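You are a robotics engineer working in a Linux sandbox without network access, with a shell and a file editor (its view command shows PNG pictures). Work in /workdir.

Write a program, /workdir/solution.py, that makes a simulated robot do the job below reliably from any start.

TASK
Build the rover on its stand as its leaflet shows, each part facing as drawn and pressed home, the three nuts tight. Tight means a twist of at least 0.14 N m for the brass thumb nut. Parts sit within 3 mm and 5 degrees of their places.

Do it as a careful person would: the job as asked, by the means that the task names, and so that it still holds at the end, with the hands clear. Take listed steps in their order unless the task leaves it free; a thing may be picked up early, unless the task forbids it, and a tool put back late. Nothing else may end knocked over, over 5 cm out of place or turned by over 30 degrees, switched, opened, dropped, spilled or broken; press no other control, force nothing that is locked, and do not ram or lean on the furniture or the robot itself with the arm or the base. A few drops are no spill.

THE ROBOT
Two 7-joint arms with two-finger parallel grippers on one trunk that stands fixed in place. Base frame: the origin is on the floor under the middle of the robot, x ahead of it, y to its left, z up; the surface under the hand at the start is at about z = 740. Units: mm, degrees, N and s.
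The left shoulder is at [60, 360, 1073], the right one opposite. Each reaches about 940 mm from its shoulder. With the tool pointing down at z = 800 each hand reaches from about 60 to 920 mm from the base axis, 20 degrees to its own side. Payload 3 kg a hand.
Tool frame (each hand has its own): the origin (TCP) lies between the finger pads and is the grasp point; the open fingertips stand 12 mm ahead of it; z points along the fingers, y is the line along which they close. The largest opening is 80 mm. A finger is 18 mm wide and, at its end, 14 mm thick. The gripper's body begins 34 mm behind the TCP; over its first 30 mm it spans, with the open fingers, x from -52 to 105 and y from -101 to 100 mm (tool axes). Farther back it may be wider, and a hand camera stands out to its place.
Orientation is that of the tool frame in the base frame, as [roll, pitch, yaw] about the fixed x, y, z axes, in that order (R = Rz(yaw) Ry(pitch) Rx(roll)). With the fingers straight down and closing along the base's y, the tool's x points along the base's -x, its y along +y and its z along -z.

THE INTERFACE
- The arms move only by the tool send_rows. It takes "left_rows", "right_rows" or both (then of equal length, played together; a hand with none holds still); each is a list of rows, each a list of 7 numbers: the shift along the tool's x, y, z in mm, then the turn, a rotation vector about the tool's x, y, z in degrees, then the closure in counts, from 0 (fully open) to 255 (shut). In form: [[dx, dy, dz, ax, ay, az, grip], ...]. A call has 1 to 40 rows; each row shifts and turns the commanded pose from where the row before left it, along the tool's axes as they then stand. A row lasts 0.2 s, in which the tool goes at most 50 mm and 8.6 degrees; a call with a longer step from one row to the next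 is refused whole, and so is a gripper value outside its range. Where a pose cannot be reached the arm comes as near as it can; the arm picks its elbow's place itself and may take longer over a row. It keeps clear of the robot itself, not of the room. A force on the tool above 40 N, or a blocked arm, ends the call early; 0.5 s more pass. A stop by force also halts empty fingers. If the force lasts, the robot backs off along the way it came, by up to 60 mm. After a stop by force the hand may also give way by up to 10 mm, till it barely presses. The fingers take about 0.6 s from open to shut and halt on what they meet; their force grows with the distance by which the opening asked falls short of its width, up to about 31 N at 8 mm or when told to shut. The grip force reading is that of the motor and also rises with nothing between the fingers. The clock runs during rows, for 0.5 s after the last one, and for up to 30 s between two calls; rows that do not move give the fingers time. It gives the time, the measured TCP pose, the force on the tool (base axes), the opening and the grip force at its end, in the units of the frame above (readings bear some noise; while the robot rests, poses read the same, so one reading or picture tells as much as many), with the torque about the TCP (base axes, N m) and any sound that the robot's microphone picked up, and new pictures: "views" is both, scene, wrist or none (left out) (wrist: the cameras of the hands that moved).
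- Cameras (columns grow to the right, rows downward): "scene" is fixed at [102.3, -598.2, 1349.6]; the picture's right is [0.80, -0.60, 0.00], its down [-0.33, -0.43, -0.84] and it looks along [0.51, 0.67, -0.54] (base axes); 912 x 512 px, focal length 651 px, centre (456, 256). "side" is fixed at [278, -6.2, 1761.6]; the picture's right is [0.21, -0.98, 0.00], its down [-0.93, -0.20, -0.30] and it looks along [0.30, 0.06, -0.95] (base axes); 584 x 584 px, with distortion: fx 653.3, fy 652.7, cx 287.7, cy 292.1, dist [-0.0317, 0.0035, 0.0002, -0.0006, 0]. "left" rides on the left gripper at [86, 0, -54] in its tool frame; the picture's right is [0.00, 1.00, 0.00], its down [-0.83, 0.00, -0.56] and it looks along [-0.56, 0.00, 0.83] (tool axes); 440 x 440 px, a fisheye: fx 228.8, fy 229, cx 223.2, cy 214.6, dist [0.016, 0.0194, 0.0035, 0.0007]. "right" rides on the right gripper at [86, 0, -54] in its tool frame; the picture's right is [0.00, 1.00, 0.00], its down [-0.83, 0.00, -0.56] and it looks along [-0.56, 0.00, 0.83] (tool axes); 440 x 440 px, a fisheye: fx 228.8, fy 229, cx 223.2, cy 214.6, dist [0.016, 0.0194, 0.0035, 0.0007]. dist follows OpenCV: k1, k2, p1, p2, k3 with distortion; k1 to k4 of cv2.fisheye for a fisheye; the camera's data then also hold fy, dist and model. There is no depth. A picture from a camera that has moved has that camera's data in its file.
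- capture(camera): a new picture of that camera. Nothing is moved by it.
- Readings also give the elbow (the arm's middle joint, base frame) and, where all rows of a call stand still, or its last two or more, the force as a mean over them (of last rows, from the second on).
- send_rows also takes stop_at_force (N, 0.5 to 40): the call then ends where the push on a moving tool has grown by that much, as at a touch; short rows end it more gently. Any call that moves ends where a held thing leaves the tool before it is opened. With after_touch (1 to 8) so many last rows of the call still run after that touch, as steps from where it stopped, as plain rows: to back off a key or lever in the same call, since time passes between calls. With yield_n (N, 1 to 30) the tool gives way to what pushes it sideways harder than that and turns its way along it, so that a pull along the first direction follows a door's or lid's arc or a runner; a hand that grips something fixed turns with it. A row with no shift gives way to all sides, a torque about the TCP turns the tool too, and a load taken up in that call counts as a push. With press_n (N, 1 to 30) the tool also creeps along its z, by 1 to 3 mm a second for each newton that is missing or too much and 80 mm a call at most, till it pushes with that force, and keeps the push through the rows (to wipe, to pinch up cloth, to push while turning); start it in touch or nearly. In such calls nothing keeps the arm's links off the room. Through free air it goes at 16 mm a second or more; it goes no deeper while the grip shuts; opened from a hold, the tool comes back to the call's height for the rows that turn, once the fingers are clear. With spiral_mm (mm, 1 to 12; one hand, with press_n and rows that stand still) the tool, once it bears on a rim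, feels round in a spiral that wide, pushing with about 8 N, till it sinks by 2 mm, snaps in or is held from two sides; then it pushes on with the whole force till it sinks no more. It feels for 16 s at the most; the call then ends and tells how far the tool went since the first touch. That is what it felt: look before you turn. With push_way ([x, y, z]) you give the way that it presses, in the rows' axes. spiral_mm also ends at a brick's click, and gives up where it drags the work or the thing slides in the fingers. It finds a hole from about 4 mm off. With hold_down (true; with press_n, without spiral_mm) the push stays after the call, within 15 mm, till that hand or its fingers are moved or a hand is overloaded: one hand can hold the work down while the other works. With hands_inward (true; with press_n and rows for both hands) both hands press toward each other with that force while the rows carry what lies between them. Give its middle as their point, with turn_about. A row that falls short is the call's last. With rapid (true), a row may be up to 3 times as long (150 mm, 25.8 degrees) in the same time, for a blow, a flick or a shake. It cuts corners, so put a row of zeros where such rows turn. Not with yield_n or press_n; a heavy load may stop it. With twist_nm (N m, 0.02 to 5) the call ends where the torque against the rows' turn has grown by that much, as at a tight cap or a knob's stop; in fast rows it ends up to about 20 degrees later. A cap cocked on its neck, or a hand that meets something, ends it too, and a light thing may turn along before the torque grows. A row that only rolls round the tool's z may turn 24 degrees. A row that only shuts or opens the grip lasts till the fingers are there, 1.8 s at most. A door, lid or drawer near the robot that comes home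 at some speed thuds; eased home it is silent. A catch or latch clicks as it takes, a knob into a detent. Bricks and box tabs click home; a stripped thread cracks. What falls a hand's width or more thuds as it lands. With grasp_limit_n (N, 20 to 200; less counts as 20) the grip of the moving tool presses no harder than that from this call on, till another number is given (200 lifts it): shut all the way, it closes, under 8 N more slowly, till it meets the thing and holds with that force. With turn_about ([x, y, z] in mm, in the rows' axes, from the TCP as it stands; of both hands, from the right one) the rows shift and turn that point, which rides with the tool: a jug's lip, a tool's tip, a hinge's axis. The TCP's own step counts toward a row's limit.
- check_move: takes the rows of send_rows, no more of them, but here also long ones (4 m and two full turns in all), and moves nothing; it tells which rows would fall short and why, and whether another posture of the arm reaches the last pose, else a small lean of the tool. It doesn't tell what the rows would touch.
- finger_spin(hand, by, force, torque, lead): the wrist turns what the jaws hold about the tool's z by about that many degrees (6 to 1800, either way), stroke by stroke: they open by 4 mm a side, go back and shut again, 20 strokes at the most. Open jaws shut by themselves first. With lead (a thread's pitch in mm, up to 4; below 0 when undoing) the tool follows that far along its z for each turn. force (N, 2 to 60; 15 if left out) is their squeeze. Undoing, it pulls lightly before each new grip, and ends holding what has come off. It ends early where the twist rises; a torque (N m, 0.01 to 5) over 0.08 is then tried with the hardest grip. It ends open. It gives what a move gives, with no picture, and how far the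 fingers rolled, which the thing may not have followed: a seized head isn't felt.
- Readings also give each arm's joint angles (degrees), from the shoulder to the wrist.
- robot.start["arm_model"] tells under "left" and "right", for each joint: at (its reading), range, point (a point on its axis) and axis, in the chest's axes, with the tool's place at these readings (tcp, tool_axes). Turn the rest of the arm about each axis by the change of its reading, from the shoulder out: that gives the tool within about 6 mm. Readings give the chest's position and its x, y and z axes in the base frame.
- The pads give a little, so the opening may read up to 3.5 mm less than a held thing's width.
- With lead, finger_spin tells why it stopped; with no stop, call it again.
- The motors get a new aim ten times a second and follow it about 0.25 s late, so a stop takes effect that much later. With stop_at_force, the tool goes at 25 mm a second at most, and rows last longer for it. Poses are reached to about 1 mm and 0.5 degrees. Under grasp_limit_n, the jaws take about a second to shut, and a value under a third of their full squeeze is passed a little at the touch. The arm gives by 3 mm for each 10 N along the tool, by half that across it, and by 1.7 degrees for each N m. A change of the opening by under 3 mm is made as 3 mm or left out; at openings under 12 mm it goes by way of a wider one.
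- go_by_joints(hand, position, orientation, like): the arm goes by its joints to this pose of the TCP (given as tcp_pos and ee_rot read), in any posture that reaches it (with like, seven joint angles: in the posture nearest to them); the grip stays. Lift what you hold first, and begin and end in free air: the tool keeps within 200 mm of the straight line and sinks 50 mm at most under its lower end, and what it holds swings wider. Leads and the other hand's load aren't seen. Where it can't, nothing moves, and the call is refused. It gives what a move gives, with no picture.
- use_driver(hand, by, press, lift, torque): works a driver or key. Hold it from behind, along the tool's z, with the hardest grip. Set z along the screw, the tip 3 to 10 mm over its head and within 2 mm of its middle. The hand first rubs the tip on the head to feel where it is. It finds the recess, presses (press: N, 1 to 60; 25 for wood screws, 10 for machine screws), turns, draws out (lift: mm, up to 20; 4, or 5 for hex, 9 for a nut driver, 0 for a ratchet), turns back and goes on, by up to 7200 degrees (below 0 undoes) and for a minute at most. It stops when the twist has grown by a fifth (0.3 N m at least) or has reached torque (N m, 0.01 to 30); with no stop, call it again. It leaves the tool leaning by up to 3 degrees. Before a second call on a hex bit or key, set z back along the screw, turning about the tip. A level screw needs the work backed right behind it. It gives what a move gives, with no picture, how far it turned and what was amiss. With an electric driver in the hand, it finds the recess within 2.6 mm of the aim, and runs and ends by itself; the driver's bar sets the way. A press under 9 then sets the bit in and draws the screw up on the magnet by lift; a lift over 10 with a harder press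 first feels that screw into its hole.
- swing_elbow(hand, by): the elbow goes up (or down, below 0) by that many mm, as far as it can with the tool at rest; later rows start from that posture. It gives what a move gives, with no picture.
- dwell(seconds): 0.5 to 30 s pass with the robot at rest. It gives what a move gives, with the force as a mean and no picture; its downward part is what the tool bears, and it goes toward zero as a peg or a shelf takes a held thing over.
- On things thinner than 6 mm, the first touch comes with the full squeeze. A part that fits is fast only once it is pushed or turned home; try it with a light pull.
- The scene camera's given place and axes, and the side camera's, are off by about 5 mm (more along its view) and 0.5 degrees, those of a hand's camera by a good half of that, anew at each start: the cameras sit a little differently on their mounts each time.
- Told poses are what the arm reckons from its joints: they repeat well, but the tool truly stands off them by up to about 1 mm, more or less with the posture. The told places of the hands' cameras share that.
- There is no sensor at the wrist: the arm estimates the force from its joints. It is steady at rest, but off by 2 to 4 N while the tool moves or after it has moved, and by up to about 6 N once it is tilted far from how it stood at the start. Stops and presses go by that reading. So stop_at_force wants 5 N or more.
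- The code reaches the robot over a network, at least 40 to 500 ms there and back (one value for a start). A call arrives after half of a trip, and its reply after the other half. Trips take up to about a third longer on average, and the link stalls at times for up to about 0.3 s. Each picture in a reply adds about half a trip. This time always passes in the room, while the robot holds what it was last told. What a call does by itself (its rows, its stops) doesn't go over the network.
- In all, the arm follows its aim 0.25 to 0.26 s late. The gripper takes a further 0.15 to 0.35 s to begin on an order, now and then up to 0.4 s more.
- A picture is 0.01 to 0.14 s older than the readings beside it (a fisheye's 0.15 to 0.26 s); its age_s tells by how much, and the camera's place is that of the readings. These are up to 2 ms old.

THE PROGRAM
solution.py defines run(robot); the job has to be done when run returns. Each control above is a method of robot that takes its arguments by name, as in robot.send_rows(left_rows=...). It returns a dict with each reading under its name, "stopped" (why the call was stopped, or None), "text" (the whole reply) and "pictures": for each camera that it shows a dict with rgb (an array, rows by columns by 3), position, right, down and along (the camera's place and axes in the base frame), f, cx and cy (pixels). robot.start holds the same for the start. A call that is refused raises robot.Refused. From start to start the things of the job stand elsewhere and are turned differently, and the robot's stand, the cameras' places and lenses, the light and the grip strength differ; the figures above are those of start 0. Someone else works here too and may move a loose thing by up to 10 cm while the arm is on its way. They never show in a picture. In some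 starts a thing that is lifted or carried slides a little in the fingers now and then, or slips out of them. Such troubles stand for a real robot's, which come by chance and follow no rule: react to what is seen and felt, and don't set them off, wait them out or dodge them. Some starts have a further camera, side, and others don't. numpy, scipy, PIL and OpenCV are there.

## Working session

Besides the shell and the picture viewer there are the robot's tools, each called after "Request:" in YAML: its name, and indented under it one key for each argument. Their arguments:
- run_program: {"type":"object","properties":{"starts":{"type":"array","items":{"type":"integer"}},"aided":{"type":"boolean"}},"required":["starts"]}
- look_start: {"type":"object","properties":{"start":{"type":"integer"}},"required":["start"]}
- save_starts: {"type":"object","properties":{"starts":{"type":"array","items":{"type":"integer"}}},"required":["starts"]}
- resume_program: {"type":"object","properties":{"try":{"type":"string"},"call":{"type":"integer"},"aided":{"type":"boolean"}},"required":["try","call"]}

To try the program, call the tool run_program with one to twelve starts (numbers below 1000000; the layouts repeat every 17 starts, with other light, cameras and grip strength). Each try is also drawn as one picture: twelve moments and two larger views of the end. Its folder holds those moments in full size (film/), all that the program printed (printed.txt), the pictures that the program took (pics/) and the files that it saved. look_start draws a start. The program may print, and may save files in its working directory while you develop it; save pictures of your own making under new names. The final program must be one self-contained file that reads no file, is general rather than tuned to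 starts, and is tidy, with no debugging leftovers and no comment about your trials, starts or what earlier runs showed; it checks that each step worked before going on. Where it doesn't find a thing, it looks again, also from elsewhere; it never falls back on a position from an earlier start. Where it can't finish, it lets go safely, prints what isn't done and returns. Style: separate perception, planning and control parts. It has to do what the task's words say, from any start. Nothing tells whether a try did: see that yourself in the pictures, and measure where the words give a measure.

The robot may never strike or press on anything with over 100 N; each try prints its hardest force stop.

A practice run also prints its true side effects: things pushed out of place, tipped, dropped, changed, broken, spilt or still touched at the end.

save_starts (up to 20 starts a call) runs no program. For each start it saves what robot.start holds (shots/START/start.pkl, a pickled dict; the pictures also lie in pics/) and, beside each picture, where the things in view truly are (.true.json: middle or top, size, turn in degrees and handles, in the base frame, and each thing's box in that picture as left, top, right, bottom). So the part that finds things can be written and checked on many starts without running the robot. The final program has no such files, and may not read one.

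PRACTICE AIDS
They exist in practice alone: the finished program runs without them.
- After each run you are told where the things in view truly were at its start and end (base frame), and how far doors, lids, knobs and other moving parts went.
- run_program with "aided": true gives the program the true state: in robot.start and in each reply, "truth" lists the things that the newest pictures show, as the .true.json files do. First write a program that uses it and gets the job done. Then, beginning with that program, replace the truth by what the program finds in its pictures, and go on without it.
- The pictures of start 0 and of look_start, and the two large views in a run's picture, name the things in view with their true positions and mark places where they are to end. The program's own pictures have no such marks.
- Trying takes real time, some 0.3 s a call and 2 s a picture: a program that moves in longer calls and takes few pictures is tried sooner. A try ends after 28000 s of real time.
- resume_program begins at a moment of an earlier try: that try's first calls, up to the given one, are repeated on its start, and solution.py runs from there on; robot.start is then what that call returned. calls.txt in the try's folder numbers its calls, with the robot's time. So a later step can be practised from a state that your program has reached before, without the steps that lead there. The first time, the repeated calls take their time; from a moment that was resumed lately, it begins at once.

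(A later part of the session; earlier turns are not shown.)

```bash
cd /workdir; ls; wc -l src/*; ls dev; ls runs | tail -30
```

```text
dev
old
pics
runs
shots
solution.py
src
src_011
start0
   111 src/a_geometry.py
   223 src/b_shapes.py
   208 src/c_render.py
   161 src/d_fit.py
   230 src/e_find.py
   132 src/e_work.py
   323 src/f_plan.py
   154 src/g_arm.py
   476 src/h_job.py
    22 src/z_dev.py
  2040 total
__pycache__
ba0.py
build.py
cal0.npy
cal8.pkl
camlib.py
chassis.pkl
chassis2.pkl
chassis3.pkl
colours.pkl
ctl0.py
ctl1.py
fit2.py
fit3.py
fit4.py
fit_chassis.py
fit_parts.py
lay.py
layouts.pkl
lg.sh
lib.py
logview.py
mont.py
names.py
o1.py
o2.py
rl.py
shapes0.py
t_b2.py
t_bench.py
t_bias.py
t_cal.py
t_cal2.py
t_cls.py
t_col.py
t_dbg.py
t_find.py
t_out.py
t_pick.py
t_plan.py
t_res.py
t_seat.py
t_seat2.py
t_slide.py
t_st2.py
t_stock.py
t_w.py
true8_12.pkl
true8_13.pkl
true8_14.pkl
true8_2.pkl
true8_22.pkl
true8_4.pkl
true8_7.pkl
true8_8.pkl
true8_9.pkl
vw.py
x_edge.py
x_probe.py
009_start34
009_start51
009_start68
010_start0
010_start4
010_start7
011_start102
011_start103
011_start104
011_start105
011_start107
011_start108
011_start109
011_start110
011_start111
011_start112
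011_start113
011_start114
012_start120
012_start121
012_start122
012_start123
012_start124
012_start125
012_start126
012_start127
012_start128
012_start129
012_start130
012_start131
```

```bash
cd /workdir; cat src/a_geometry.py src/b_shapes.py
```

```text
import contextlib
import functools
import itertools
import math

import cv2
import numpy as np
from scipy.ndimage import maximum_filter1d, minimum_filter1d
from scipy.spatial.transform import Rotation

# ----------------------------------------------------------------------------
# Geometry.  A pose is a 4 x 4 matrix; lengths are in mm, angles in degrees.
# ----------------------------------------------------------------------------

UP = np.array([0.0, 0.0, 1.0])


def shift(x=0.0, y=0.0, z=0.0):
    pose = np.eye(4)
    pose[:3, 3] = x, y, z
    return pose


def turn(x=0.0, y=0.0, z=0.0):
    """The pose that turns by a rotation vector."""
    pose = np.eye(4)
    pose[:3, :3] = cv2.Rodrigues(np.radians([float(x), float(y), float(z)]))[0]
    return pose


def nudge(step):
    """The pose for six numbers: a shift and a rotation vector."""
    pose = turn(*step[3:6])
    pose[:3, 3] = step[:3]
    return pose


def six(pose):
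    """The inverse of nudge."""
    return np.r_[pose[:3, 3], Rotation.from_matrix(pose[:3, :3]).as_rotvec(degrees=True)]


def inverse(pose):
    out = np.eye(4)
    out[:3, :3] = pose[:3, :3].T
    out[:3, 3] = -pose[:3, 3] @ pose[:3, :3]
    return out


def carry(pose, points):
    return np.asarray(points, float) @ pose[:3, :3].T + pose[:3, 3]


def placed(pose, position):
    """The same orientation at another position."""
    out = pose.copy()
    out[:3, 3] = position
    return out


def moved(pose, vector):
    return placed(pose, pose[:3, 3] + vector)


def raised(pose, height):
    return moved(pose, height * UP)


def spun(pose, point, angle):
    """A pose turned about the upright line through a point."""
    return shift(*point) @ turn(z=angle) @ shift(*-np.asarray(point)) @ pose


def apart(a, b):
    """The distance and the angle between two poses."""
    way = six(inverse(a) @ b)
    return length(way[:3]), length(way[3:])


def heading(vector):
    return math.degrees(math.atan2(vector[1], vector[0]))


def wrap(angle):
    return (angle + 180.0) % 360.0 - 180.0


def length(vector):
    return float(np.linalg.norm(vector))


def dot(a, b):
    """The scalar product along the last axis, which is kept."""
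    return (a * b).sum(-1, keepdims=True)


def unit(vectors):
    return vectors / np.sqrt(dot(vectors, vectors) + 1e-18)


def across(vectors, axis):
    """What is left of vectors without their share along a unit axis."""
    return vectors - dot(vectors, axis) * axis


def angle_between(a, b):
    return np.degrees(np.arccos(np.clip(dot(unit(a), unit(b))[..., 0], -1, 1)))


def first(pair):
    return pair[0]
# ----------------------------------------------------------------------------
# The kit.  Shapes are lists of solids.  A part's frame has its origin in the
# middle of its underside and the axes of the rover: x to the rear, z up.
# ----------------------------------------------------------------------------

# Colours as multiples of the colour of the bench.
COLOURS = dict(
    bench=(1, 1, 1), vague=(1, 1, 1), plate=(1.15, .98, 1.08), tab=(1.35, 1.12, 1.2), black=(.33, .28, .32),
    white=(1.5, 1.28, 1.36), yellow=(1.62, 1.14, .35), blue=(.48, .68, 1.28), red=(1.15, .33, .31), orange=(1.65, .75, .33),
    green=(.62, 1.02, .56), board=(.33, .65, .49), teal=(.27, .65, .72), purple=(.72, .42, .87), brass=(1.25, .85, .32),
    steel=(1.08, .94, 1), finger=(1.1, .98, 1.1), hole=(.36, .32, .32))
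MATERIALS = list(COLOURS)
VAGUE = MATERIALS.index("vague")


class Solid:
    """A box, or a cylinder along its own z."""

    def __init__(self, material, pose, half, round_=False):
        self.material, self.pose, self.half, self.round = MATERIALS.index(material), pose, np.array(half, float), round_


def about(middle, size):
    return middle - size / 2, middle + size / 2


def box(material, x, y, z):
    low, high = np.sort([x, y, z]).T
    return Solid(material, shift(*(low + high) / 2), (high - low) / 2)


def rod(material, radius, x, y, z):
    """A cylinder along that one of x, y, z which is given as a span."""
    axis = [isinstance(value, tuple) for value in (x, y, z)].index(True)
    pose = shift(np.mean(x), np.mean(y), np.mean(z)) @ (turn(y=90), turn(x=90), turn())[axis]
    return Solid(material, pose, (radius, radius, np.ptp((x, y, z)[axis]) / 2), True)


def socket(material, x, y, inner, wall, z):
    return ([box(material, about(x + s * (inner[0] + wall) / 2, wall), about(y, inner[1] + 2 * wall), z) for s in (-1, 1)]
            + [box(material, about(x, inner[0]), about(y + s * (inner[1] + wall) / 2, wall), z) for s in (-1, 1)])


def slab(material, x, y, z):
    """A plate whose rounded corners are left out of any comparison."""
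    return [box(material, x, y, z)] + [rod("vague", 2.5, a, b, (z[0], z[1] + 0.1))
                                       for a in (x[0] + 1, x[1] - 1) for b in (y[0] + 1, y[1] - 1)]


STUDS = ((58, 0), (-24, 41), (-24, -41))
STUD_TOP = 37.8
BENCH_TOP = 740.0
CHASSIS_HEIGHT = 30.0
CRADLE_HEIGHT = 31.0


def chassis_shape():
    shape = slab("plate", (-80, 80), (-51, 51), (-3, 0)) + socket("black", -69, 0, (10.7, 22.8), 2.6, (0, 6.2))
    for x in (-40, -8):
        shape += [box("black", about(x, 20.7), about(0, 52.7), (0, 2.1)), box("white", about(x + 1, 3), about(12, 6), (0, 2.3)),
                  box("white", about(x, 8), about(-12, 2), (0, 2.3)), box("white", about(x, 2), about(-12, 8), (0, 2.3))]
        for s, colour in ((1, "black"), (-1, "red")):
            shape.append(box(colour, about(x, 13.7), about(s * 27.3, 3.2), (0, 12.7)))
            shape += [box("black", about(x + t * 9, 2.9), about(s * 17.5, 6.7), (0, 9.2)) for t in (-1, 1)]
    for s, colour in ((1, "yellow"), (-1, "blue")):
        shape += socket(colour, 44, s * 38, (64.3, 19.4), 3.4, (0, 5.2))
    return shape + [rod("steel", 2.7, x, y, (0, STUD_TOP)) for x, y in STUDS]


def stand_shape():
    """The stand has the frame of a chassis that sits in the middle of it."""
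    shape = [box("tab", about(82.5, 4.6), about(0, 40), (-25, 2.6)), box("tab", (-100, 100), about(0, 111.4), (-28, -25))]
    for s in (-1, 1):
        shape.append(box("tab", about(-82.5, 4.6), about(s * 32, 24), (-25, 2.6)))
        shape += [box("tab", about(x, 20), about(s * 53.8, 4.6), (-25, 2.6)) for x in (-55, 15)]
    return shape


def battery_shape():
    return [rod("green", 7, 0, (-10.8, 25), 7), rod("red", 7, 0, (-23.8, -10.8), 7),
            rod("steel", 2.3, 0, (-25, -23.8), 7), rod("steel", 5, 0, (25, 25.2), 7)]


def motor_shape(colour, side):
    can = rod("steel", 1, (-28.5, -12), 0, 11)
    can.half[:2] = 9.5, 8.5
    return [box(colour, (-4, 32), about(0, 19), (0, 22)), box(colour, (-12, -4), about(0, 18.5), (0, 20)), can,
            box("black", (-32, -28.5), about(0, 15), about(11, 20)),
            rod("tab", 3.6, 20.2, (side * 9, side * 16.3), 12), rod("tab", 2.3, 20.2, (side * 16.3, side * 27.5), 12)]


def bumper_shape():
    return [box("orange", about(0, 13.6), about(0, 55.6), (7.6, 17)), box("black", about(0, 10), about(0, 22), (0, 7.6)),
            box("orange", (-13.9, -11.4), about(0, 75.3), (8.5, 16.8))] + [
                rod("steel", 2.3, (-11.4, -6.8), y, 12.3) for y in (-20, 20)]


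def sleeve_shape():
    return [rod("white", 7.1, 0, 0, (0, 28)), rod("hole", 3.2, 0, 0, (-0.1, 28.1))]


def deck_shape():
    shape = slab("board", (-56, 56), (-50, 50), (0, 2.2)) + socket("teal", -44, 0, (10, 22.1), 3.3, (2.2, 8.5))
    shape += socket("red", 12, 33, (22.1, 10), 3.3, (2.2, 8.5)) + socket("purple", 12, -33, (22.1, 10), 3.3, (2.2, 8.5))
    shape += [box("black", about(-3.8, 20), about(0, 20), (2.2, 20.3)), box("black", about(20, 12), about(0, 12), (2.2, 3.7))]
    return shape + [rod("plate", 3.4, x - 16, y, (-0.05, 2.25)) for x, y in STUDS]


def nut_shape():
    return [rod("brass", 10.8, 0, 0, (5.3, 15.5)), rod("brass", 6.9, 0, 0, (0, 5.3))]


def module_shape(colour, can, post):
    return [box(colour, about(0, 33.7), about(0, 21.8), (7.4, 10)), box("black", about(0, 22), about(0, 10), (0, 7.4)),
            box("steel", about(can[0], can[1]), about(0, can[2]), (10, can[3])), rod("black", post[1], post[0], 0, (10, post[2]))]


def sensor_shape():
    shape = [box("teal", (4.4, 7), about(0, 43.4), (7.6, 28)), box("black", about(1.4, 10), about(0, 22), (0, 7.6))]
    for y in (-13.1, 13.1):
        shape += [rod("steel", 7.8, (-6.4, 4.4), y, 18.3), rod("hole", 6.5, (-6.5, -6.4), y, 18.3)]
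    return shape


def wheel_shape():
    """The wheel's origin is its centre; the hub faces -y."""
    return [rod("black", 27.8, 0, about(0, 17.6), 0), rod("white", 20.8, 0, about(0, 18), 0),
            rod("orange", 7, 0, (-9.8, 0), 0), rod("hole", 1.2, 0, (0, 9.1), 0)]


def cradle_shape():
    """The cradle has the frame of the wheel that stands in it."""
    return [box("plate", (-36, 36), (-14, 14), (-31, -28))] + [
        box("plate", (s * 15, s * 24), (-14, 14), (-28, -21)) for s in (-1, 1)]


def finger_shape(width):
    shape = []
    for s in (-1, 1):
        near, pad, back = s * width / 2, s * (width / 2 + 8.5), s * (width / 2 + 14)
        shape += [box("black", (-9, 9), (near, pad), (-6, 12)), box("finger", (-9, 9), (pad, back), (-6, 12)),
                  Solid("finger", shift(0, near + s * 16, -13) @ turn(x=s * 30), (10, 3.5, 10)),
                  box("finger", (-10.5, 10.5), (near + s * 13, near + s * 25), (-36, -22))]
    return shape


HAND = [box("finger", (-16, 16), (-95, 95), (-38, -34)), box("finger", (-19.5, 19.5), (-100, 100), (-58, -38)),
        box("finger", (-26, 26), (-104, 104), (-110, -58)), box("black", (-52, 26), (-18, 18), (-85, -47)),
        box("black", (68, 105), (-15, 15), (-74, -37)), box("black", (28, 86), (-10, 10), (-100, -58)),
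        box("finger", (-55, 55), (-55, 55), (-260, -100))]
SHAPES = {
    "chassis": chassis_shape(), "stand": stand_shape(), "battery": battery_shape(), "bumper": bumper_shape(), "sleeve": sleeve_shape(),
    "yellow motor": motor_shape("yellow", 1), "blue motor": motor_shape("blue", -1), "deck": deck_shape(),
    "nut": nut_shape(), "sensor": sensor_shape(), "wheel": wheel_shape(), "cradle": cradle_shape(),
    "cradled wheel": wheel_shape() + cradle_shape(),
    "radio": module_shape("purple", (-3.5, 16.6, 17.6, 18), (12, 2.1, 39.5)),
    "driver": module_shape("red", (-4.5, 15, 18, 20.2), (10.5, 4.3, 20.2))}
ROUND = {"battery": 1, "wheel": 1, "sleeve": 2, "nut": 2}


def stands_on_end(kind, pose):
    """Whether a part looks the same when it is turned about the upright."""
    return kind in ROUND and abs(pose[2, ROUND[kind]]) > 0.99


def surface(shape, spacing):
    """Points all over a shape."""
    clouds = []
    for solid in shape:
        if solid.material != VAGUE:
            axes = [np.linspace(-1, 1, int(2 * half / spacing) + 2) for half in solid.half]
            points = np.vstack([np.stack(np.meshgrid(*axes[:k], (-1, 1), *axes[k + 1:]), -1).reshape(-1, 3) for k in range(3)])
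            if solid.round:
                points[:, :2] *= (np.abs(points[:, :2]).max(1) / (np.hypot(points[:, 0], points[:, 1]) + 1e-9))[:, None]
            clouds.append(carry(solid.pose, points * solid.half))
    return np.vstack(clouds).astype(np.float32)


@functools.lru_cache(maxsize=None)
def cloud(kind, spacing):
    return surface(SHAPES[kind], spacing)


class Step:
    """One part of the leaflet: its seat in the chassis's frame, and the way that it goes in.

    It can first touch at the distance entry from its seat; nearer than inside it has found its socket."""

    def __init__(self, name, kind, seat, entry, inside, snaps=False, way=(0, 0, -1)):
        self.name, self.kind, self.seat, self.entry, self.inside = name, kind, seat, entry, inside
        self.snaps, self.way = snaps, np.array(way, float)


STUD_NAMES = "rear", "left", "right"
STEPS = [
    Step("front battery", "battery", shift(-40, 0, 2.1), 11, 5.5, True),
    Step("rear battery", "battery", shift(-8, 0, 2.1), 11, 5.5, True),
    Step("bumper", "bumper", shift(-68.5, 0, 0.3), 6.5, 3.8, True),
    Step("yellow motor", "yellow motor", shift(44, 38, 0), 5.5, 3.2, True),
    Step("blue motor", "blue motor", shift(44, -38, 0), 5.5, 3.2, True),
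    *(Step(name + " sleeve", "sleeve", shift(*stud), STUD_TOP, 1.5) for name, stud in zip(STUD_NAMES, STUDS)),
    Step("deck", "deck", shift(16, 0, 28), 10, 2.2),
    *(Step(name + " nut", "nut", shift(*stud, 30.2), 8, 8) for name, stud in zip(STUD_NAMES, STUDS)),
    Step("sensor", "sensor", shift(-29.4, 0, 30.6), 6.5, 3.8, True),
    Step("driver module", "driver", shift(28, 33, 30.6), 6.5, 3.8, True),
    Step("radio module", "radio", shift(28, -33, 30.6), 6.5, 3.8, True),
    Step("left wheel", "wheel", shift(64, 62.5, 11.5) @ turn(z=180), 12, 6, True, (0, -1, 0)),
    Step("right wheel", "wheel", shift(64, -62.5, 11.5), 12, 6, True, (0, 1, 0))]

# Where the fingers may hold each part: the middle of the pinch, the yaw of the tool, the width between the fingers,
# and how far the fingertips may reach past the middle, best first.
PINCHES = {
    "battery": [((0, 0, 7), 90, 14, (3.5, 2.3, 1.2))],
    "bumper": [((1.5, 0, 12.3), 0, 55.6, (5, 3))],
    "yellow motor": [((2, 0, 14), 0, 19, (6, 3.5))],
    "blue motor": [((2, 0, 14), 0, 19, (6, 3.5))],
    "sleeve": [((0, 0, 20), 0, 14.2, (6, 3))],
    "deck": [((-3.8, 0, 14), 90, 20, (5.5, 3.5)), ((-3.8, 0, 14), 0, 20, (4, 2))],
    "nut": [((0, 0, 10.4), 0, 21.6, (2.8, 1.5, 0))],
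    "sensor": [((0.3, 0, 19), 90, 13.4, (5.5, 3)), ((5.7, 0, 23), 0, 43.4, (4, 2))],
    **dict.fromkeys(("driver", "radio"), [((x, 0, 8.7), yaw, width, (4.5, 2.5))
                                          for x, yaw, width in ((0, 90, 33.7), (3.5, 0, 21.8), (7, 0, 21.8))]),
    "wheel": [((0, -2, 0), 90, 55.6, (6.5, 4)), ((0, -5, 0), 90, 55.6, (5, 2.5))]}
```

```bash
cd /workdir; cat src/c_render.py src/d_fit.py
```

```text
# ----------------------------------------------------------------------------
# Perception: pictures, drawing of shapes, fitting of drawn shapes to pictures
# ----------------------------------------------------------------------------


FAR = 1e4
SHARPNESS = 0.8


class Lens:
    """The fisheye of a hand camera, with two by two rays for each pixel."""

    def __init__(self, data):
        self.focal = np.array([data["f"], data.get("fy", data["f"])], float)
        self.centre = np.array([data["cx"], data["cy"]], float)
        self.dist = np.asarray(data["dist"], float)
        self.rows, self.cols = data["rgb"].shape[:2]
        row, col = np.mgrid[:2 * self.rows, :2 * self.cols]
        fine = (np.dstack([col, row]) + np.random.default_rng(0).random(col.shape + (2,))) / 2 - 0.5
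        row, col = np.mgrid[:self.rows, :self.cols]
        self.rays = {1: self.ray(np.dstack([col, row])).astype(np.float32), 2: self.ray(fine).astype(np.float32)}

    def pixel(self, points):
        radial = np.hypot(points[..., 0], points[..., 1]) + 1e-9
        angle = np.arctan2(radial, points[..., 2])
        return points[..., :2] * (self._bend(angle) / radial)[..., None] * self.focal + self.centre

    def ray(self, pixels):
        flat = (np.asarray(pixels, float) - self.centre) / self.focal
        bent = np.hypot(flat[..., 0], flat[..., 1]) + 1e-9
        angles = np.linspace(0, 1.6, 3200)
        angle = np.interp(bent, self._bend(angles), angles)
        return np.concatenate([flat * (np.sin(angle) / bent)[..., None], np.cos(angle)[..., None]], -1)

    def _bend(self, angle):
        square, k = angle * angle, self.dist
        return angle * (1 + square * (k[0] + square * (k[1] + square * (k[2] + square * k[3]))))


class Drawing:
    """Solids cast into a window (left, top, right, bottom) of a picture.

    scene lists (shape, pose in the camera's frame).  For each ray, face holds the number of the face that it meets
    (0 for none) and depth how far away that is."""

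    CORNERS = np.array([c for c in itertools.product((-1, 0, 1), repeat=3)], float)

    def __init__(self, lens, scene, window, fineness):
        self.window, self.fineness = window, fineness
        left, top, right, bottom = (fineness * edge for edge in window)
        self.rays = lens.rays[fineness][top:bottom, left:right]
        self.face = np.zeros(self.rays.shape[:2], np.int32)
        self.depth = np.full(self.rays.shape[:2], FAR, np.float32)
        self.solids = [(owner, solid, pose @ solid.pose) for owner, (shape, pose) in enumerate(scene) for solid in shape]
        for number, (_, solid, pose) in enumerate(self.solids):
            outline = (lens.pixel(carry(pose, self.CORNERS * solid.half)) + 0.5) * fineness - (left, top)
            slack = 2 + 0.04 * np.ptp(outline, axis=0).max()
            (x0, y0), (x1, y1) = np.maximum(outline.min(0) - slack, 0).astype(int), (outline.max(0) + slack).astype(int)
            area = np.s_[y0:max(y1, 0), x0:max(x1, 0)]
            if self.depth[area].size:
                depth, side = self._cast(solid, pose, self.rays[area])
                nearer = depth < self.depth[area]
                self.depth[area][nearer] = depth[nearer]
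                self.face[area][nearer] = side[nearer] + (1 + 3 * number)
        self.owner = np.array([-1] + [owner for owner, _, _ in self.solids for _ in range(3)])
        self.material = np.array([0] + [solid.material for _, solid, _ in self.solids for _ in range(3)])

    @staticmethod
    def _cast(solid, pose, rays):
        start = (-pose[:3, 3] @ pose[:3, :3] / solid.half).astype(np.float32)
        way = np.tensordot((pose[:3, :3] / solid.half).T.astype(np.float32), rays, (1, 2))
        with np.errstate(all="ignore"):
            pace = 1 / way
            middle, spread = -start[:, None, None] * pace, np.abs(pace)
            enter, leave = middle - spread, middle + spread
            if solid.round:
                square = way[0] * way[0] + way[1] * way[1]
                nearest = -(start[0] * way[0] + start[1] * way[1]) / square
                chord = np.sqrt(nearest * nearest - (start[0] ** 2 + start[1] ** 2 - 1) / square)
                wall, side, out = nearest - chord, 0, nearest + chord
            else:
                wall, side, out = np.maximum(enter[0], enter[1]), enter[1] > enter[0], np.minimum(leave[0], leave[1])
            depth = np.maximum(wall, enter[2])
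            met = (depth < np.minimum(out, leave[2])) & (depth > 0)
            return np.where(met, depth, np.float32(FAR)), np.where(enter[2] > wall, 2, side)

    def per_pixel(self, values):
        """A value for each ray, averaged over each pixel."""
        size = self.window[2] - self.window[0], self.window[3] - self.window[1]
        return cv2.resize(values.astype(np.float32, copy=False), size, interpolation=cv2.INTER_AREA)

    def per_face(self, values):
        """A value for each pixel, summed over each face."""
        spread = cv2.resize(values, self.face.shape[::-1], interpolation=cv2.INTER_NEAREST)
        return np.bincount(self.face.ravel(), spread.ravel(), len(self.owner)) / self.fineness ** 2

    def foremost(self, reach):
        """For each pixel, the face and the point nearest to the camera within reach: an edge moves with these."""
        fine, size = self.fineness, 2 * reach * self.fineness + 1
        order = np.round(np.minimum(self.depth, 2000) * 4).astype(np.float64) * 4096 + self.face
        order = cv2.erode(order, np.ones((size, size), np.uint8))[::fine, ::fine]
        return (order % 4096).astype(int), self.rays[::fine, ::fine] * (order // 4096 / 4)[..., None]

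    def lighting(self, up):
        """How bright each face should be: the light comes from above."""
        light = [1.0]
        for _, solid, pose in self.solids:
            rise = -np.sign(pose[:3, 3] @ pose[:3, :3]) * (up @ pose[:3, :3])
            if solid.round:
                rise[0] = 0.8 * math.sqrt(max(0.0, 1 - rise[2] ** 2))
            light.extend(0.62 + 0.38 * np.maximum(rise, -0.3))
        return np.array(light)


def blur(image, sigma):
    return cv2.GaussianBlur(image, (0, 0), sigma, borderType=cv2.BORDER_REPLICATE)


def edge_field(image, bench, floor, reach):
    """For each pixel, the doubled direction of its edge, which is the same from either side; faint edges count for less."""
    dx, dy = (cv2.Scharr(np.log(image + 0.15 * bench.mean()).astype(np.float32), cv2.CV_32F, n, 1 - n) / 32 for n in (1, 0))
    strongest = cv2.dilate((dx * dx + dy * dy).sum(2), np.ones((reach, reach), np.uint8))
    return np.dstack([(dx * dx - dy * dy).sum(2), 2 * (dx * dy).sum(2)]) / (strongest + 3 * floor ** 2)[..., None]


def window_around(lens, scene, margin):
    corners = np.vstack([carry(pose @ solid.pose, Drawing.CORNERS * solid.half) for shape, pose in scene for solid in shape])
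    pixels = lens.pixel(corners)
    left, top = np.maximum(pixels.min(0) - margin, 0).astype(int)
    right, bottom = np.minimum(pixels.max(0) + margin, (lens.cols, lens.rows)).astype(int)
    return (left, top, right, bottom) if right - left > 8 and bottom - top > 8 else None


class Comparison:
    """A drawing, coloured to match its window of a picture, and what is left over."""

    def __init__(self, view, drawing, softness, free_colours=True):
        left, top, right, bottom = drawing.window
        seen, usable = view.image[top:bottom, left:right], view.usable[top:bottom, left:right]
        sigma = math.hypot(SHARPNESS, softness)
        seen = blur(seen, softness) if softness else seen
        empty = blur(drawing.per_pixel(drawing.face == 0), sigma)
        vague = blur(drawing.per_pixel((drawing.material == VAGUE)[drawing.face]), sigma)
        backdrop = self._backdrop(seen, empty, usable, 2.0 + 3 * softness)
        tint, light = view.tints, drawing.lighting(view.up)
        shade = np.ones(len(light))
        self.weight = usable * np.clip(1 - 6 * vague, 0, 1)
        trust = self.weight * (1 - empty)
        for round_ in range(4 if free_colours else 1):
            if round_:
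                tint, shade = self._recolour(drawing, seen - drawn, trust, sigma, tint, shade, light)
            colours = (tint[drawing.material] * (shade * light)[:, None]).astype(np.float32)
            colours[0] = 0
            drawn = blur(drawing.per_pixel(colours[drawing.face]), sigma) + empty[..., None] * backdrop
        level = blur(self.weight * drawn.mean(2), 4 + 3 * softness) + 1e-3
        gain = (blur(self.weight * seen.mean(2), 4 + 3 * softness) + 1e-3) / level
        self.tint, self.seen, self.backdrop, self.empty = tint, seen, backdrop, empty
        self.drawn = drawn * gain[..., None] if free_colours else drawn
        self.scale = 1 / (0.25 * view.bench.mean() + blur(seen.mean(2), 2.5))
        self.error = self._emphasise(seen - self.drawn)

    def _emphasise(self, difference):
        """Shadows and highlights change the brightness, so differences of hue count for more."""
        return (difference - 0.55 * difference.mean(2, keepdims=True)) * self.scale[..., None]

    @staticmethod
    def _backdrop(seen, empty, usable, sigma):
        clear = (np.clip(empty * 12 - 11, 0, 1) * usable).astype(np.float32)
        total, weight = 1e-7 * seen, 1e-7
        for share, size in ((1, sigma), (0.003, 3 * sigma)):
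            total = total + share * blur(seen * clear[..., None], size)
            weight = weight + share * blur(clear, size)[..., None]
        return total / weight

    @staticmethod
    def _recolour(drawing, rest, trust, sigma, tint, shade, light):
        rest = blur(rest * trust[..., None], sigma)
        area = drawing.per_face(blur(trust, sigma))
        sums = np.stack([drawing.per_face(np.ascontiguousarray(rest[..., c])) for c in range(3)], 1)
        base = tint[drawing.material] * light[:, None]
        change = ((sums * base).sum(1) / (base * base).sum(1) - 4 * (shade - 1)) / (area + 4)
        change = np.clip(shade + change, 0.3, 2.5) - shade
        sums -= (change * area)[:, None] * base
        shade = shade + change
        bright = shade * light
        extent = np.bincount(drawing.material, area * bright * bright, len(tint)) + 4
        tint = tint + np.stack([np.bincount(drawing.material, sums[:, c] * bright, len(tint)) / extent for c in range(3)], 1)
        return np.maximum(tint, 3), shade

    def equations(self, lens, points, moving, motion):
        """Normal equations for a motion (points x 3 x freedoms, in the camera's frame) of the pixels that move."""
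        slopes = [self._emphasise(cv2.Scharr(self.drawn, cv2.CV_32F, dx, 1 - dx) / 32)[moving] for dx in (1, 0)]
        points, error = points[moving].astype(float), self.error[moving]
        here = lens.pixel(points)
        flow = np.stack([(lens.pixel(points + 0.01 * axis) - here) / 0.01 for axis in np.eye(3)], -1)
        slope = -np.stack(slopes, -1) @ flow @ motion
        size = (error * error).sum(1)
        edges = (slopes[0] ** 2 + slopes[1] ** 2).sum(1)
        weight = self.weight[moving] / (1 + size / (0.04 ** 2 + 0.5 * edges))
        weighted = (slope * weight[:, None, None]).reshape(-1, motion.shape[-1])
        return weighted.T @ slope.reshape(weighted.shape), weighted.T @ error.ravel()


def rigid_motion(points, frame):
    """How points move for a shift (mm) and a turn (degrees) in the axes of a frame."""
    arms = points - frame[:3, 3]
    axes = frame[:3, :3].T
    return np.stack([np.broadcast_to(a, arms.shape) for a in axes] + [np.cross(np.radians(a), arms) for a in axes], -1)


class Camera:
    """A hand camera, with what has been learned about its mount and about the colour of the bench in it."""

    def __init__(self, data):
        self.lens = Lens(data)
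        self.mount = np.zeros(6)
        self.bench = None

    def bench_colour(self, image):
        pixels = image[:280:3, 30:-30:3].reshape(-1, 3)
        pixels = pixels[pixels[:, 1] > 35]
        hues = np.log((pixels[:, ::2] + 1) / (pixels[:, 1:2] + 1))
        if self.bench is None:
            near = (hues[:, 0] < -0.06) & (hues[:, 0] > -0.5) & (hues[:, 1] < 0.0) & (hues[:, 1] > -0.35)
            self.bench = np.median(pixels[near], 0) if near.any() else np.array([100.0, 125.0, 108.0])
        hue = np.log(self.bench[::2] / self.bench[1])
        for _ in range(3):
            near = np.linalg.norm(hues - hue, axis=1) < 0.07
            if near.sum() < 300:
                return self.bench
            hue = np.median(hues[near], 0)
        return np.exp([hue[0], 0, hue[1]]) * np.percentile(pixels[near, 1], 60)


class View:
    """A picture of a hand camera, with the hand that took it."""

    def __init__(self, camera, data, tool, width):
        self.camera, self.lens, self.tool, self.width = camera, camera.lens, tool.copy(), width
        self.image = data["rgb"].astype(np.float32)
        self.told = shift(*data["position"])
        self.told[:3, :3] = Rotation.from_matrix(np.array([data["right"], data["down"], data["along"]]).T).as_matrix()
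        self.up = self.told[2, :3]
        self.bench = camera.bench_colour(self.image)
        self.tints = np.array(list(COLOURS.values())) * self.bench
        rays = self.lens.rays[1]
        in_tool = rays @ (tool[:3, :3].T @ self.told[:3, :3]).T.astype(np.float32)
        under_palm = (in_tool[..., 0] < 0) & (in_tool[..., 2] < -0.4 * in_tool[..., 0])
        self.usable = ((rays[..., 2] > 0.53) & ~under_palm).astype(np.float32)

    @property
    def pose(self):
        return self.told @ nudge(self.camera.mount)

    @property
    def fingers(self):
        return finger_shape(self.width), self.tool

    def edges(self, reach):
        return edge_field(blur(self.image, 0.6), self.bench, 0.02, reach)

    def pixel(self, points):
        return self.lens.pixel(carry(inverse(self.pose), points))

    def on_level(self, pixels, height):
        """Where the rays of some pixels meet a level plane."""
        pose = self.pose
        rays = self.lens.ray(pixels) @ pose[:3, :3].T
        return pose[:3, 3] + rays * ((height - pose[2, 3]) / np.minimum(rays[..., 2:], -1e-3))

    def in_camera(self, scene):
        back = inverse(self.pose)
        return [(shape, back @ pose) for shape, pose in scene]


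class Body:
    """A shape whose pose is to be fitted.  spread tells how far it may be off, in the axes of frame."""

    def __init__(self, shape, pose, spread, frame=None):
        self.shape, self.pose, self.spread = shape, pose, np.maximum(spread, 1e-3)
        self.frame = pose if frame is None else frame
        self.in_frame = inverse(self.frame) @ pose
        self.step = np.zeros(6)


def body_equations(view, comparison, points, moving, frame):
    """Normal equations for a body and for the camera.  The body's size in the picture tells little of its distance."""
    seen = points[moving]
    receding = np.broadcast_to(seen.mean(0) * 2 / math.sqrt(len(seen)), seen.shape)[..., None]
    motion = np.dstack([rigid_motion(seen, frame), -rigid_motion(seen, np.eye(4)), receding])
    square, push = (term / 0.2 ** 2 for term in comparison.equations(view.lens, points, moving, motion))
    share = square[:12, 12] / (square[12, 12] + 1)
    return square[:12, :12] - np.outer(share, square[12, :12]), push[:12] - share * push[12]


def refine(views, bodies, others=(), levels=(2, 1, 0.5, 0, 0), mounts=False):
    """Move the bodies, and with mounts the cameras, till their drawings match the views."""
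    cameras = list({id(view.camera): view.camera for view in views}.values()) if mounts else []
    spread = [body.spread for body in bodies] + [(3, 3, 3, 0.4, 0.4, 0.4)] * len(cameras)
    spread = np.concatenate(spread + [(0.25, 0.25, 0.25, 0.08, 0.08, 0.08) if len(views) > 1 else (1e-3,) * 6] * len(views))
    state = np.concatenate([body.step for body in bodies] + [camera.mount for camera in cameras] + [np.zeros(6 * len(views))])
    blocks = state.reshape(-1, 6)
    for softness in levels:
        normal, pull = np.diag(spread ** -2.0), -state / spread ** 2
        for number, view in enumerate(views, len(bodies) + len(cameras)):
            back = inverse(view.pose @ nudge(blocks[number]))
            scene = [(shape, back @ pose) for shape, pose in [(body.shape, body.pose) for body in bodies] + [view.fingers, *others]]
            window = window_around(view.lens, scene[:len(bodies)], 8 + 3 * int(softness))
            if window is None:
                continue
            drawing = Drawing(view.lens, scene, window, 1 if softness >= 1 else 2)
            comparison = Comparison(view, drawing, softness)
            face, points = drawing.foremost(2 + int(1.5 * softness))
            for index, body in enumerate(bodies):
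                moving = (drawing.owner[face] == index) & (comparison.weight > 0)
                if moving.sum() < 20:
                    continue
                frame = back @ body.frame @ shift(*body.step[:3])
                square, push = body_equations(view, comparison, points, moving, frame)
                spreading = np.zeros((12, len(state)))
                spreading[:6, 6 * index:6 * index + 6] = spreading[6:, 6 * number:6 * number + 6] = np.eye(6)
                if mounts:
                    column = 6 * (len(bodies) + cameras.index(view.camera))
                    spreading[6:, column:column + 6] = np.eye(6)
                normal += spreading.T @ square @ spreading
                pull += spreading.T @ push
        state += np.linalg.solve(normal, pull) * 1.35
        for body, step in zip(bodies, blocks):
            body.step, body.pose = step.copy(), body.frame @ nudge(step) @ body.in_frame
        for camera, mount in zip(cameras, blocks[len(bodies):]):
            camera.mount = mount.copy()
    return bodies[0].pose


def slide_between(before, after, shape, pose):
    """How a held part, at a pose in the tool's frame, has slid along the pads from one view to the next.

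    Gives the change of that pose, and how well the part's edges agree after it."""
    scene = before.in_camera([(shape, before.tool @ pose), before.fingers])
    left, top, right, bottom = window = window_around(before.lens, scene[:1], 5)
    drawing = Drawing(before.lens, scene, window, 1)
    face, points = drawing.foremost(2)
    fingers = cv2.dilate((drawing.owner[drawing.face] == 1).astype(np.uint8), np.ones((9, 9), np.uint8))
    edges, target = before.edges(5)[top:bottom, left:right], after.edges(5)
    usable = (drawing.owner[face] == 0) & (fingers == 0) & (before.usable[top:bottom, left:right] > 0)
    strong = usable & (np.linalg.norm(edges, axis=2) > 0.5)
    if strong.sum() < 20:
        return np.eye(4), 1.0
    eye, few = inverse(before.tool) @ before.pose, np.s_[::strong.sum() // 400 + 1]
    points, edges = carry(eye, points[strong][few]), edges[strong][few]
    middle, pinch = points.mean(0), 7 * UP
    ray = unit((middle - eye[:3, 3]) * (1, 0, 1))
    shifts = np.array([a * ray + b * np.cross(ray, (0, 1, 0)) for a in np.arange(-9, 9.1) for b in np.arange(-9, 9.1, 0.25)])
    options = []
    for pitch in np.arange(-30, 30.1, 1.5):
        spin = shift(*middle) @ turn(y=pitch) @ shift(*-middle)
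        pixels = before.lens.pixel(carry(inverse(eye), carry(spin, points) + shifts[:, None])).astype(np.float32)
        scores = (cv2.remap(target, pixels, None, cv2.INTER_LINEAR) * edges).sum((1, 2)) / (edges * edges).sum()
        ways = carry(spin, pinch) - pinch + shifts
        merits = scores - 0.012 * np.hypot(np.linalg.norm(ways * (2, 1, 1), axis=1), pitch / 2)
        options.append((merits.max(), shift(*shifts[merits.argmax()]) @ spin, scores[merits.argmax()]))
        if pitch == 0:
            options.append((scores[len(shifts) // 2] + 0.04, np.eye(4), scores[len(shifts) // 2]))
    return max(options, key=first)[1:]


def merged(scene):
    """Several shapes at their poses as one shape."""
    return [Solid(MATERIALS[solid.material], pose @ solid.pose, solid.half, solid.round) for shape, pose in scene for solid in shape]
```

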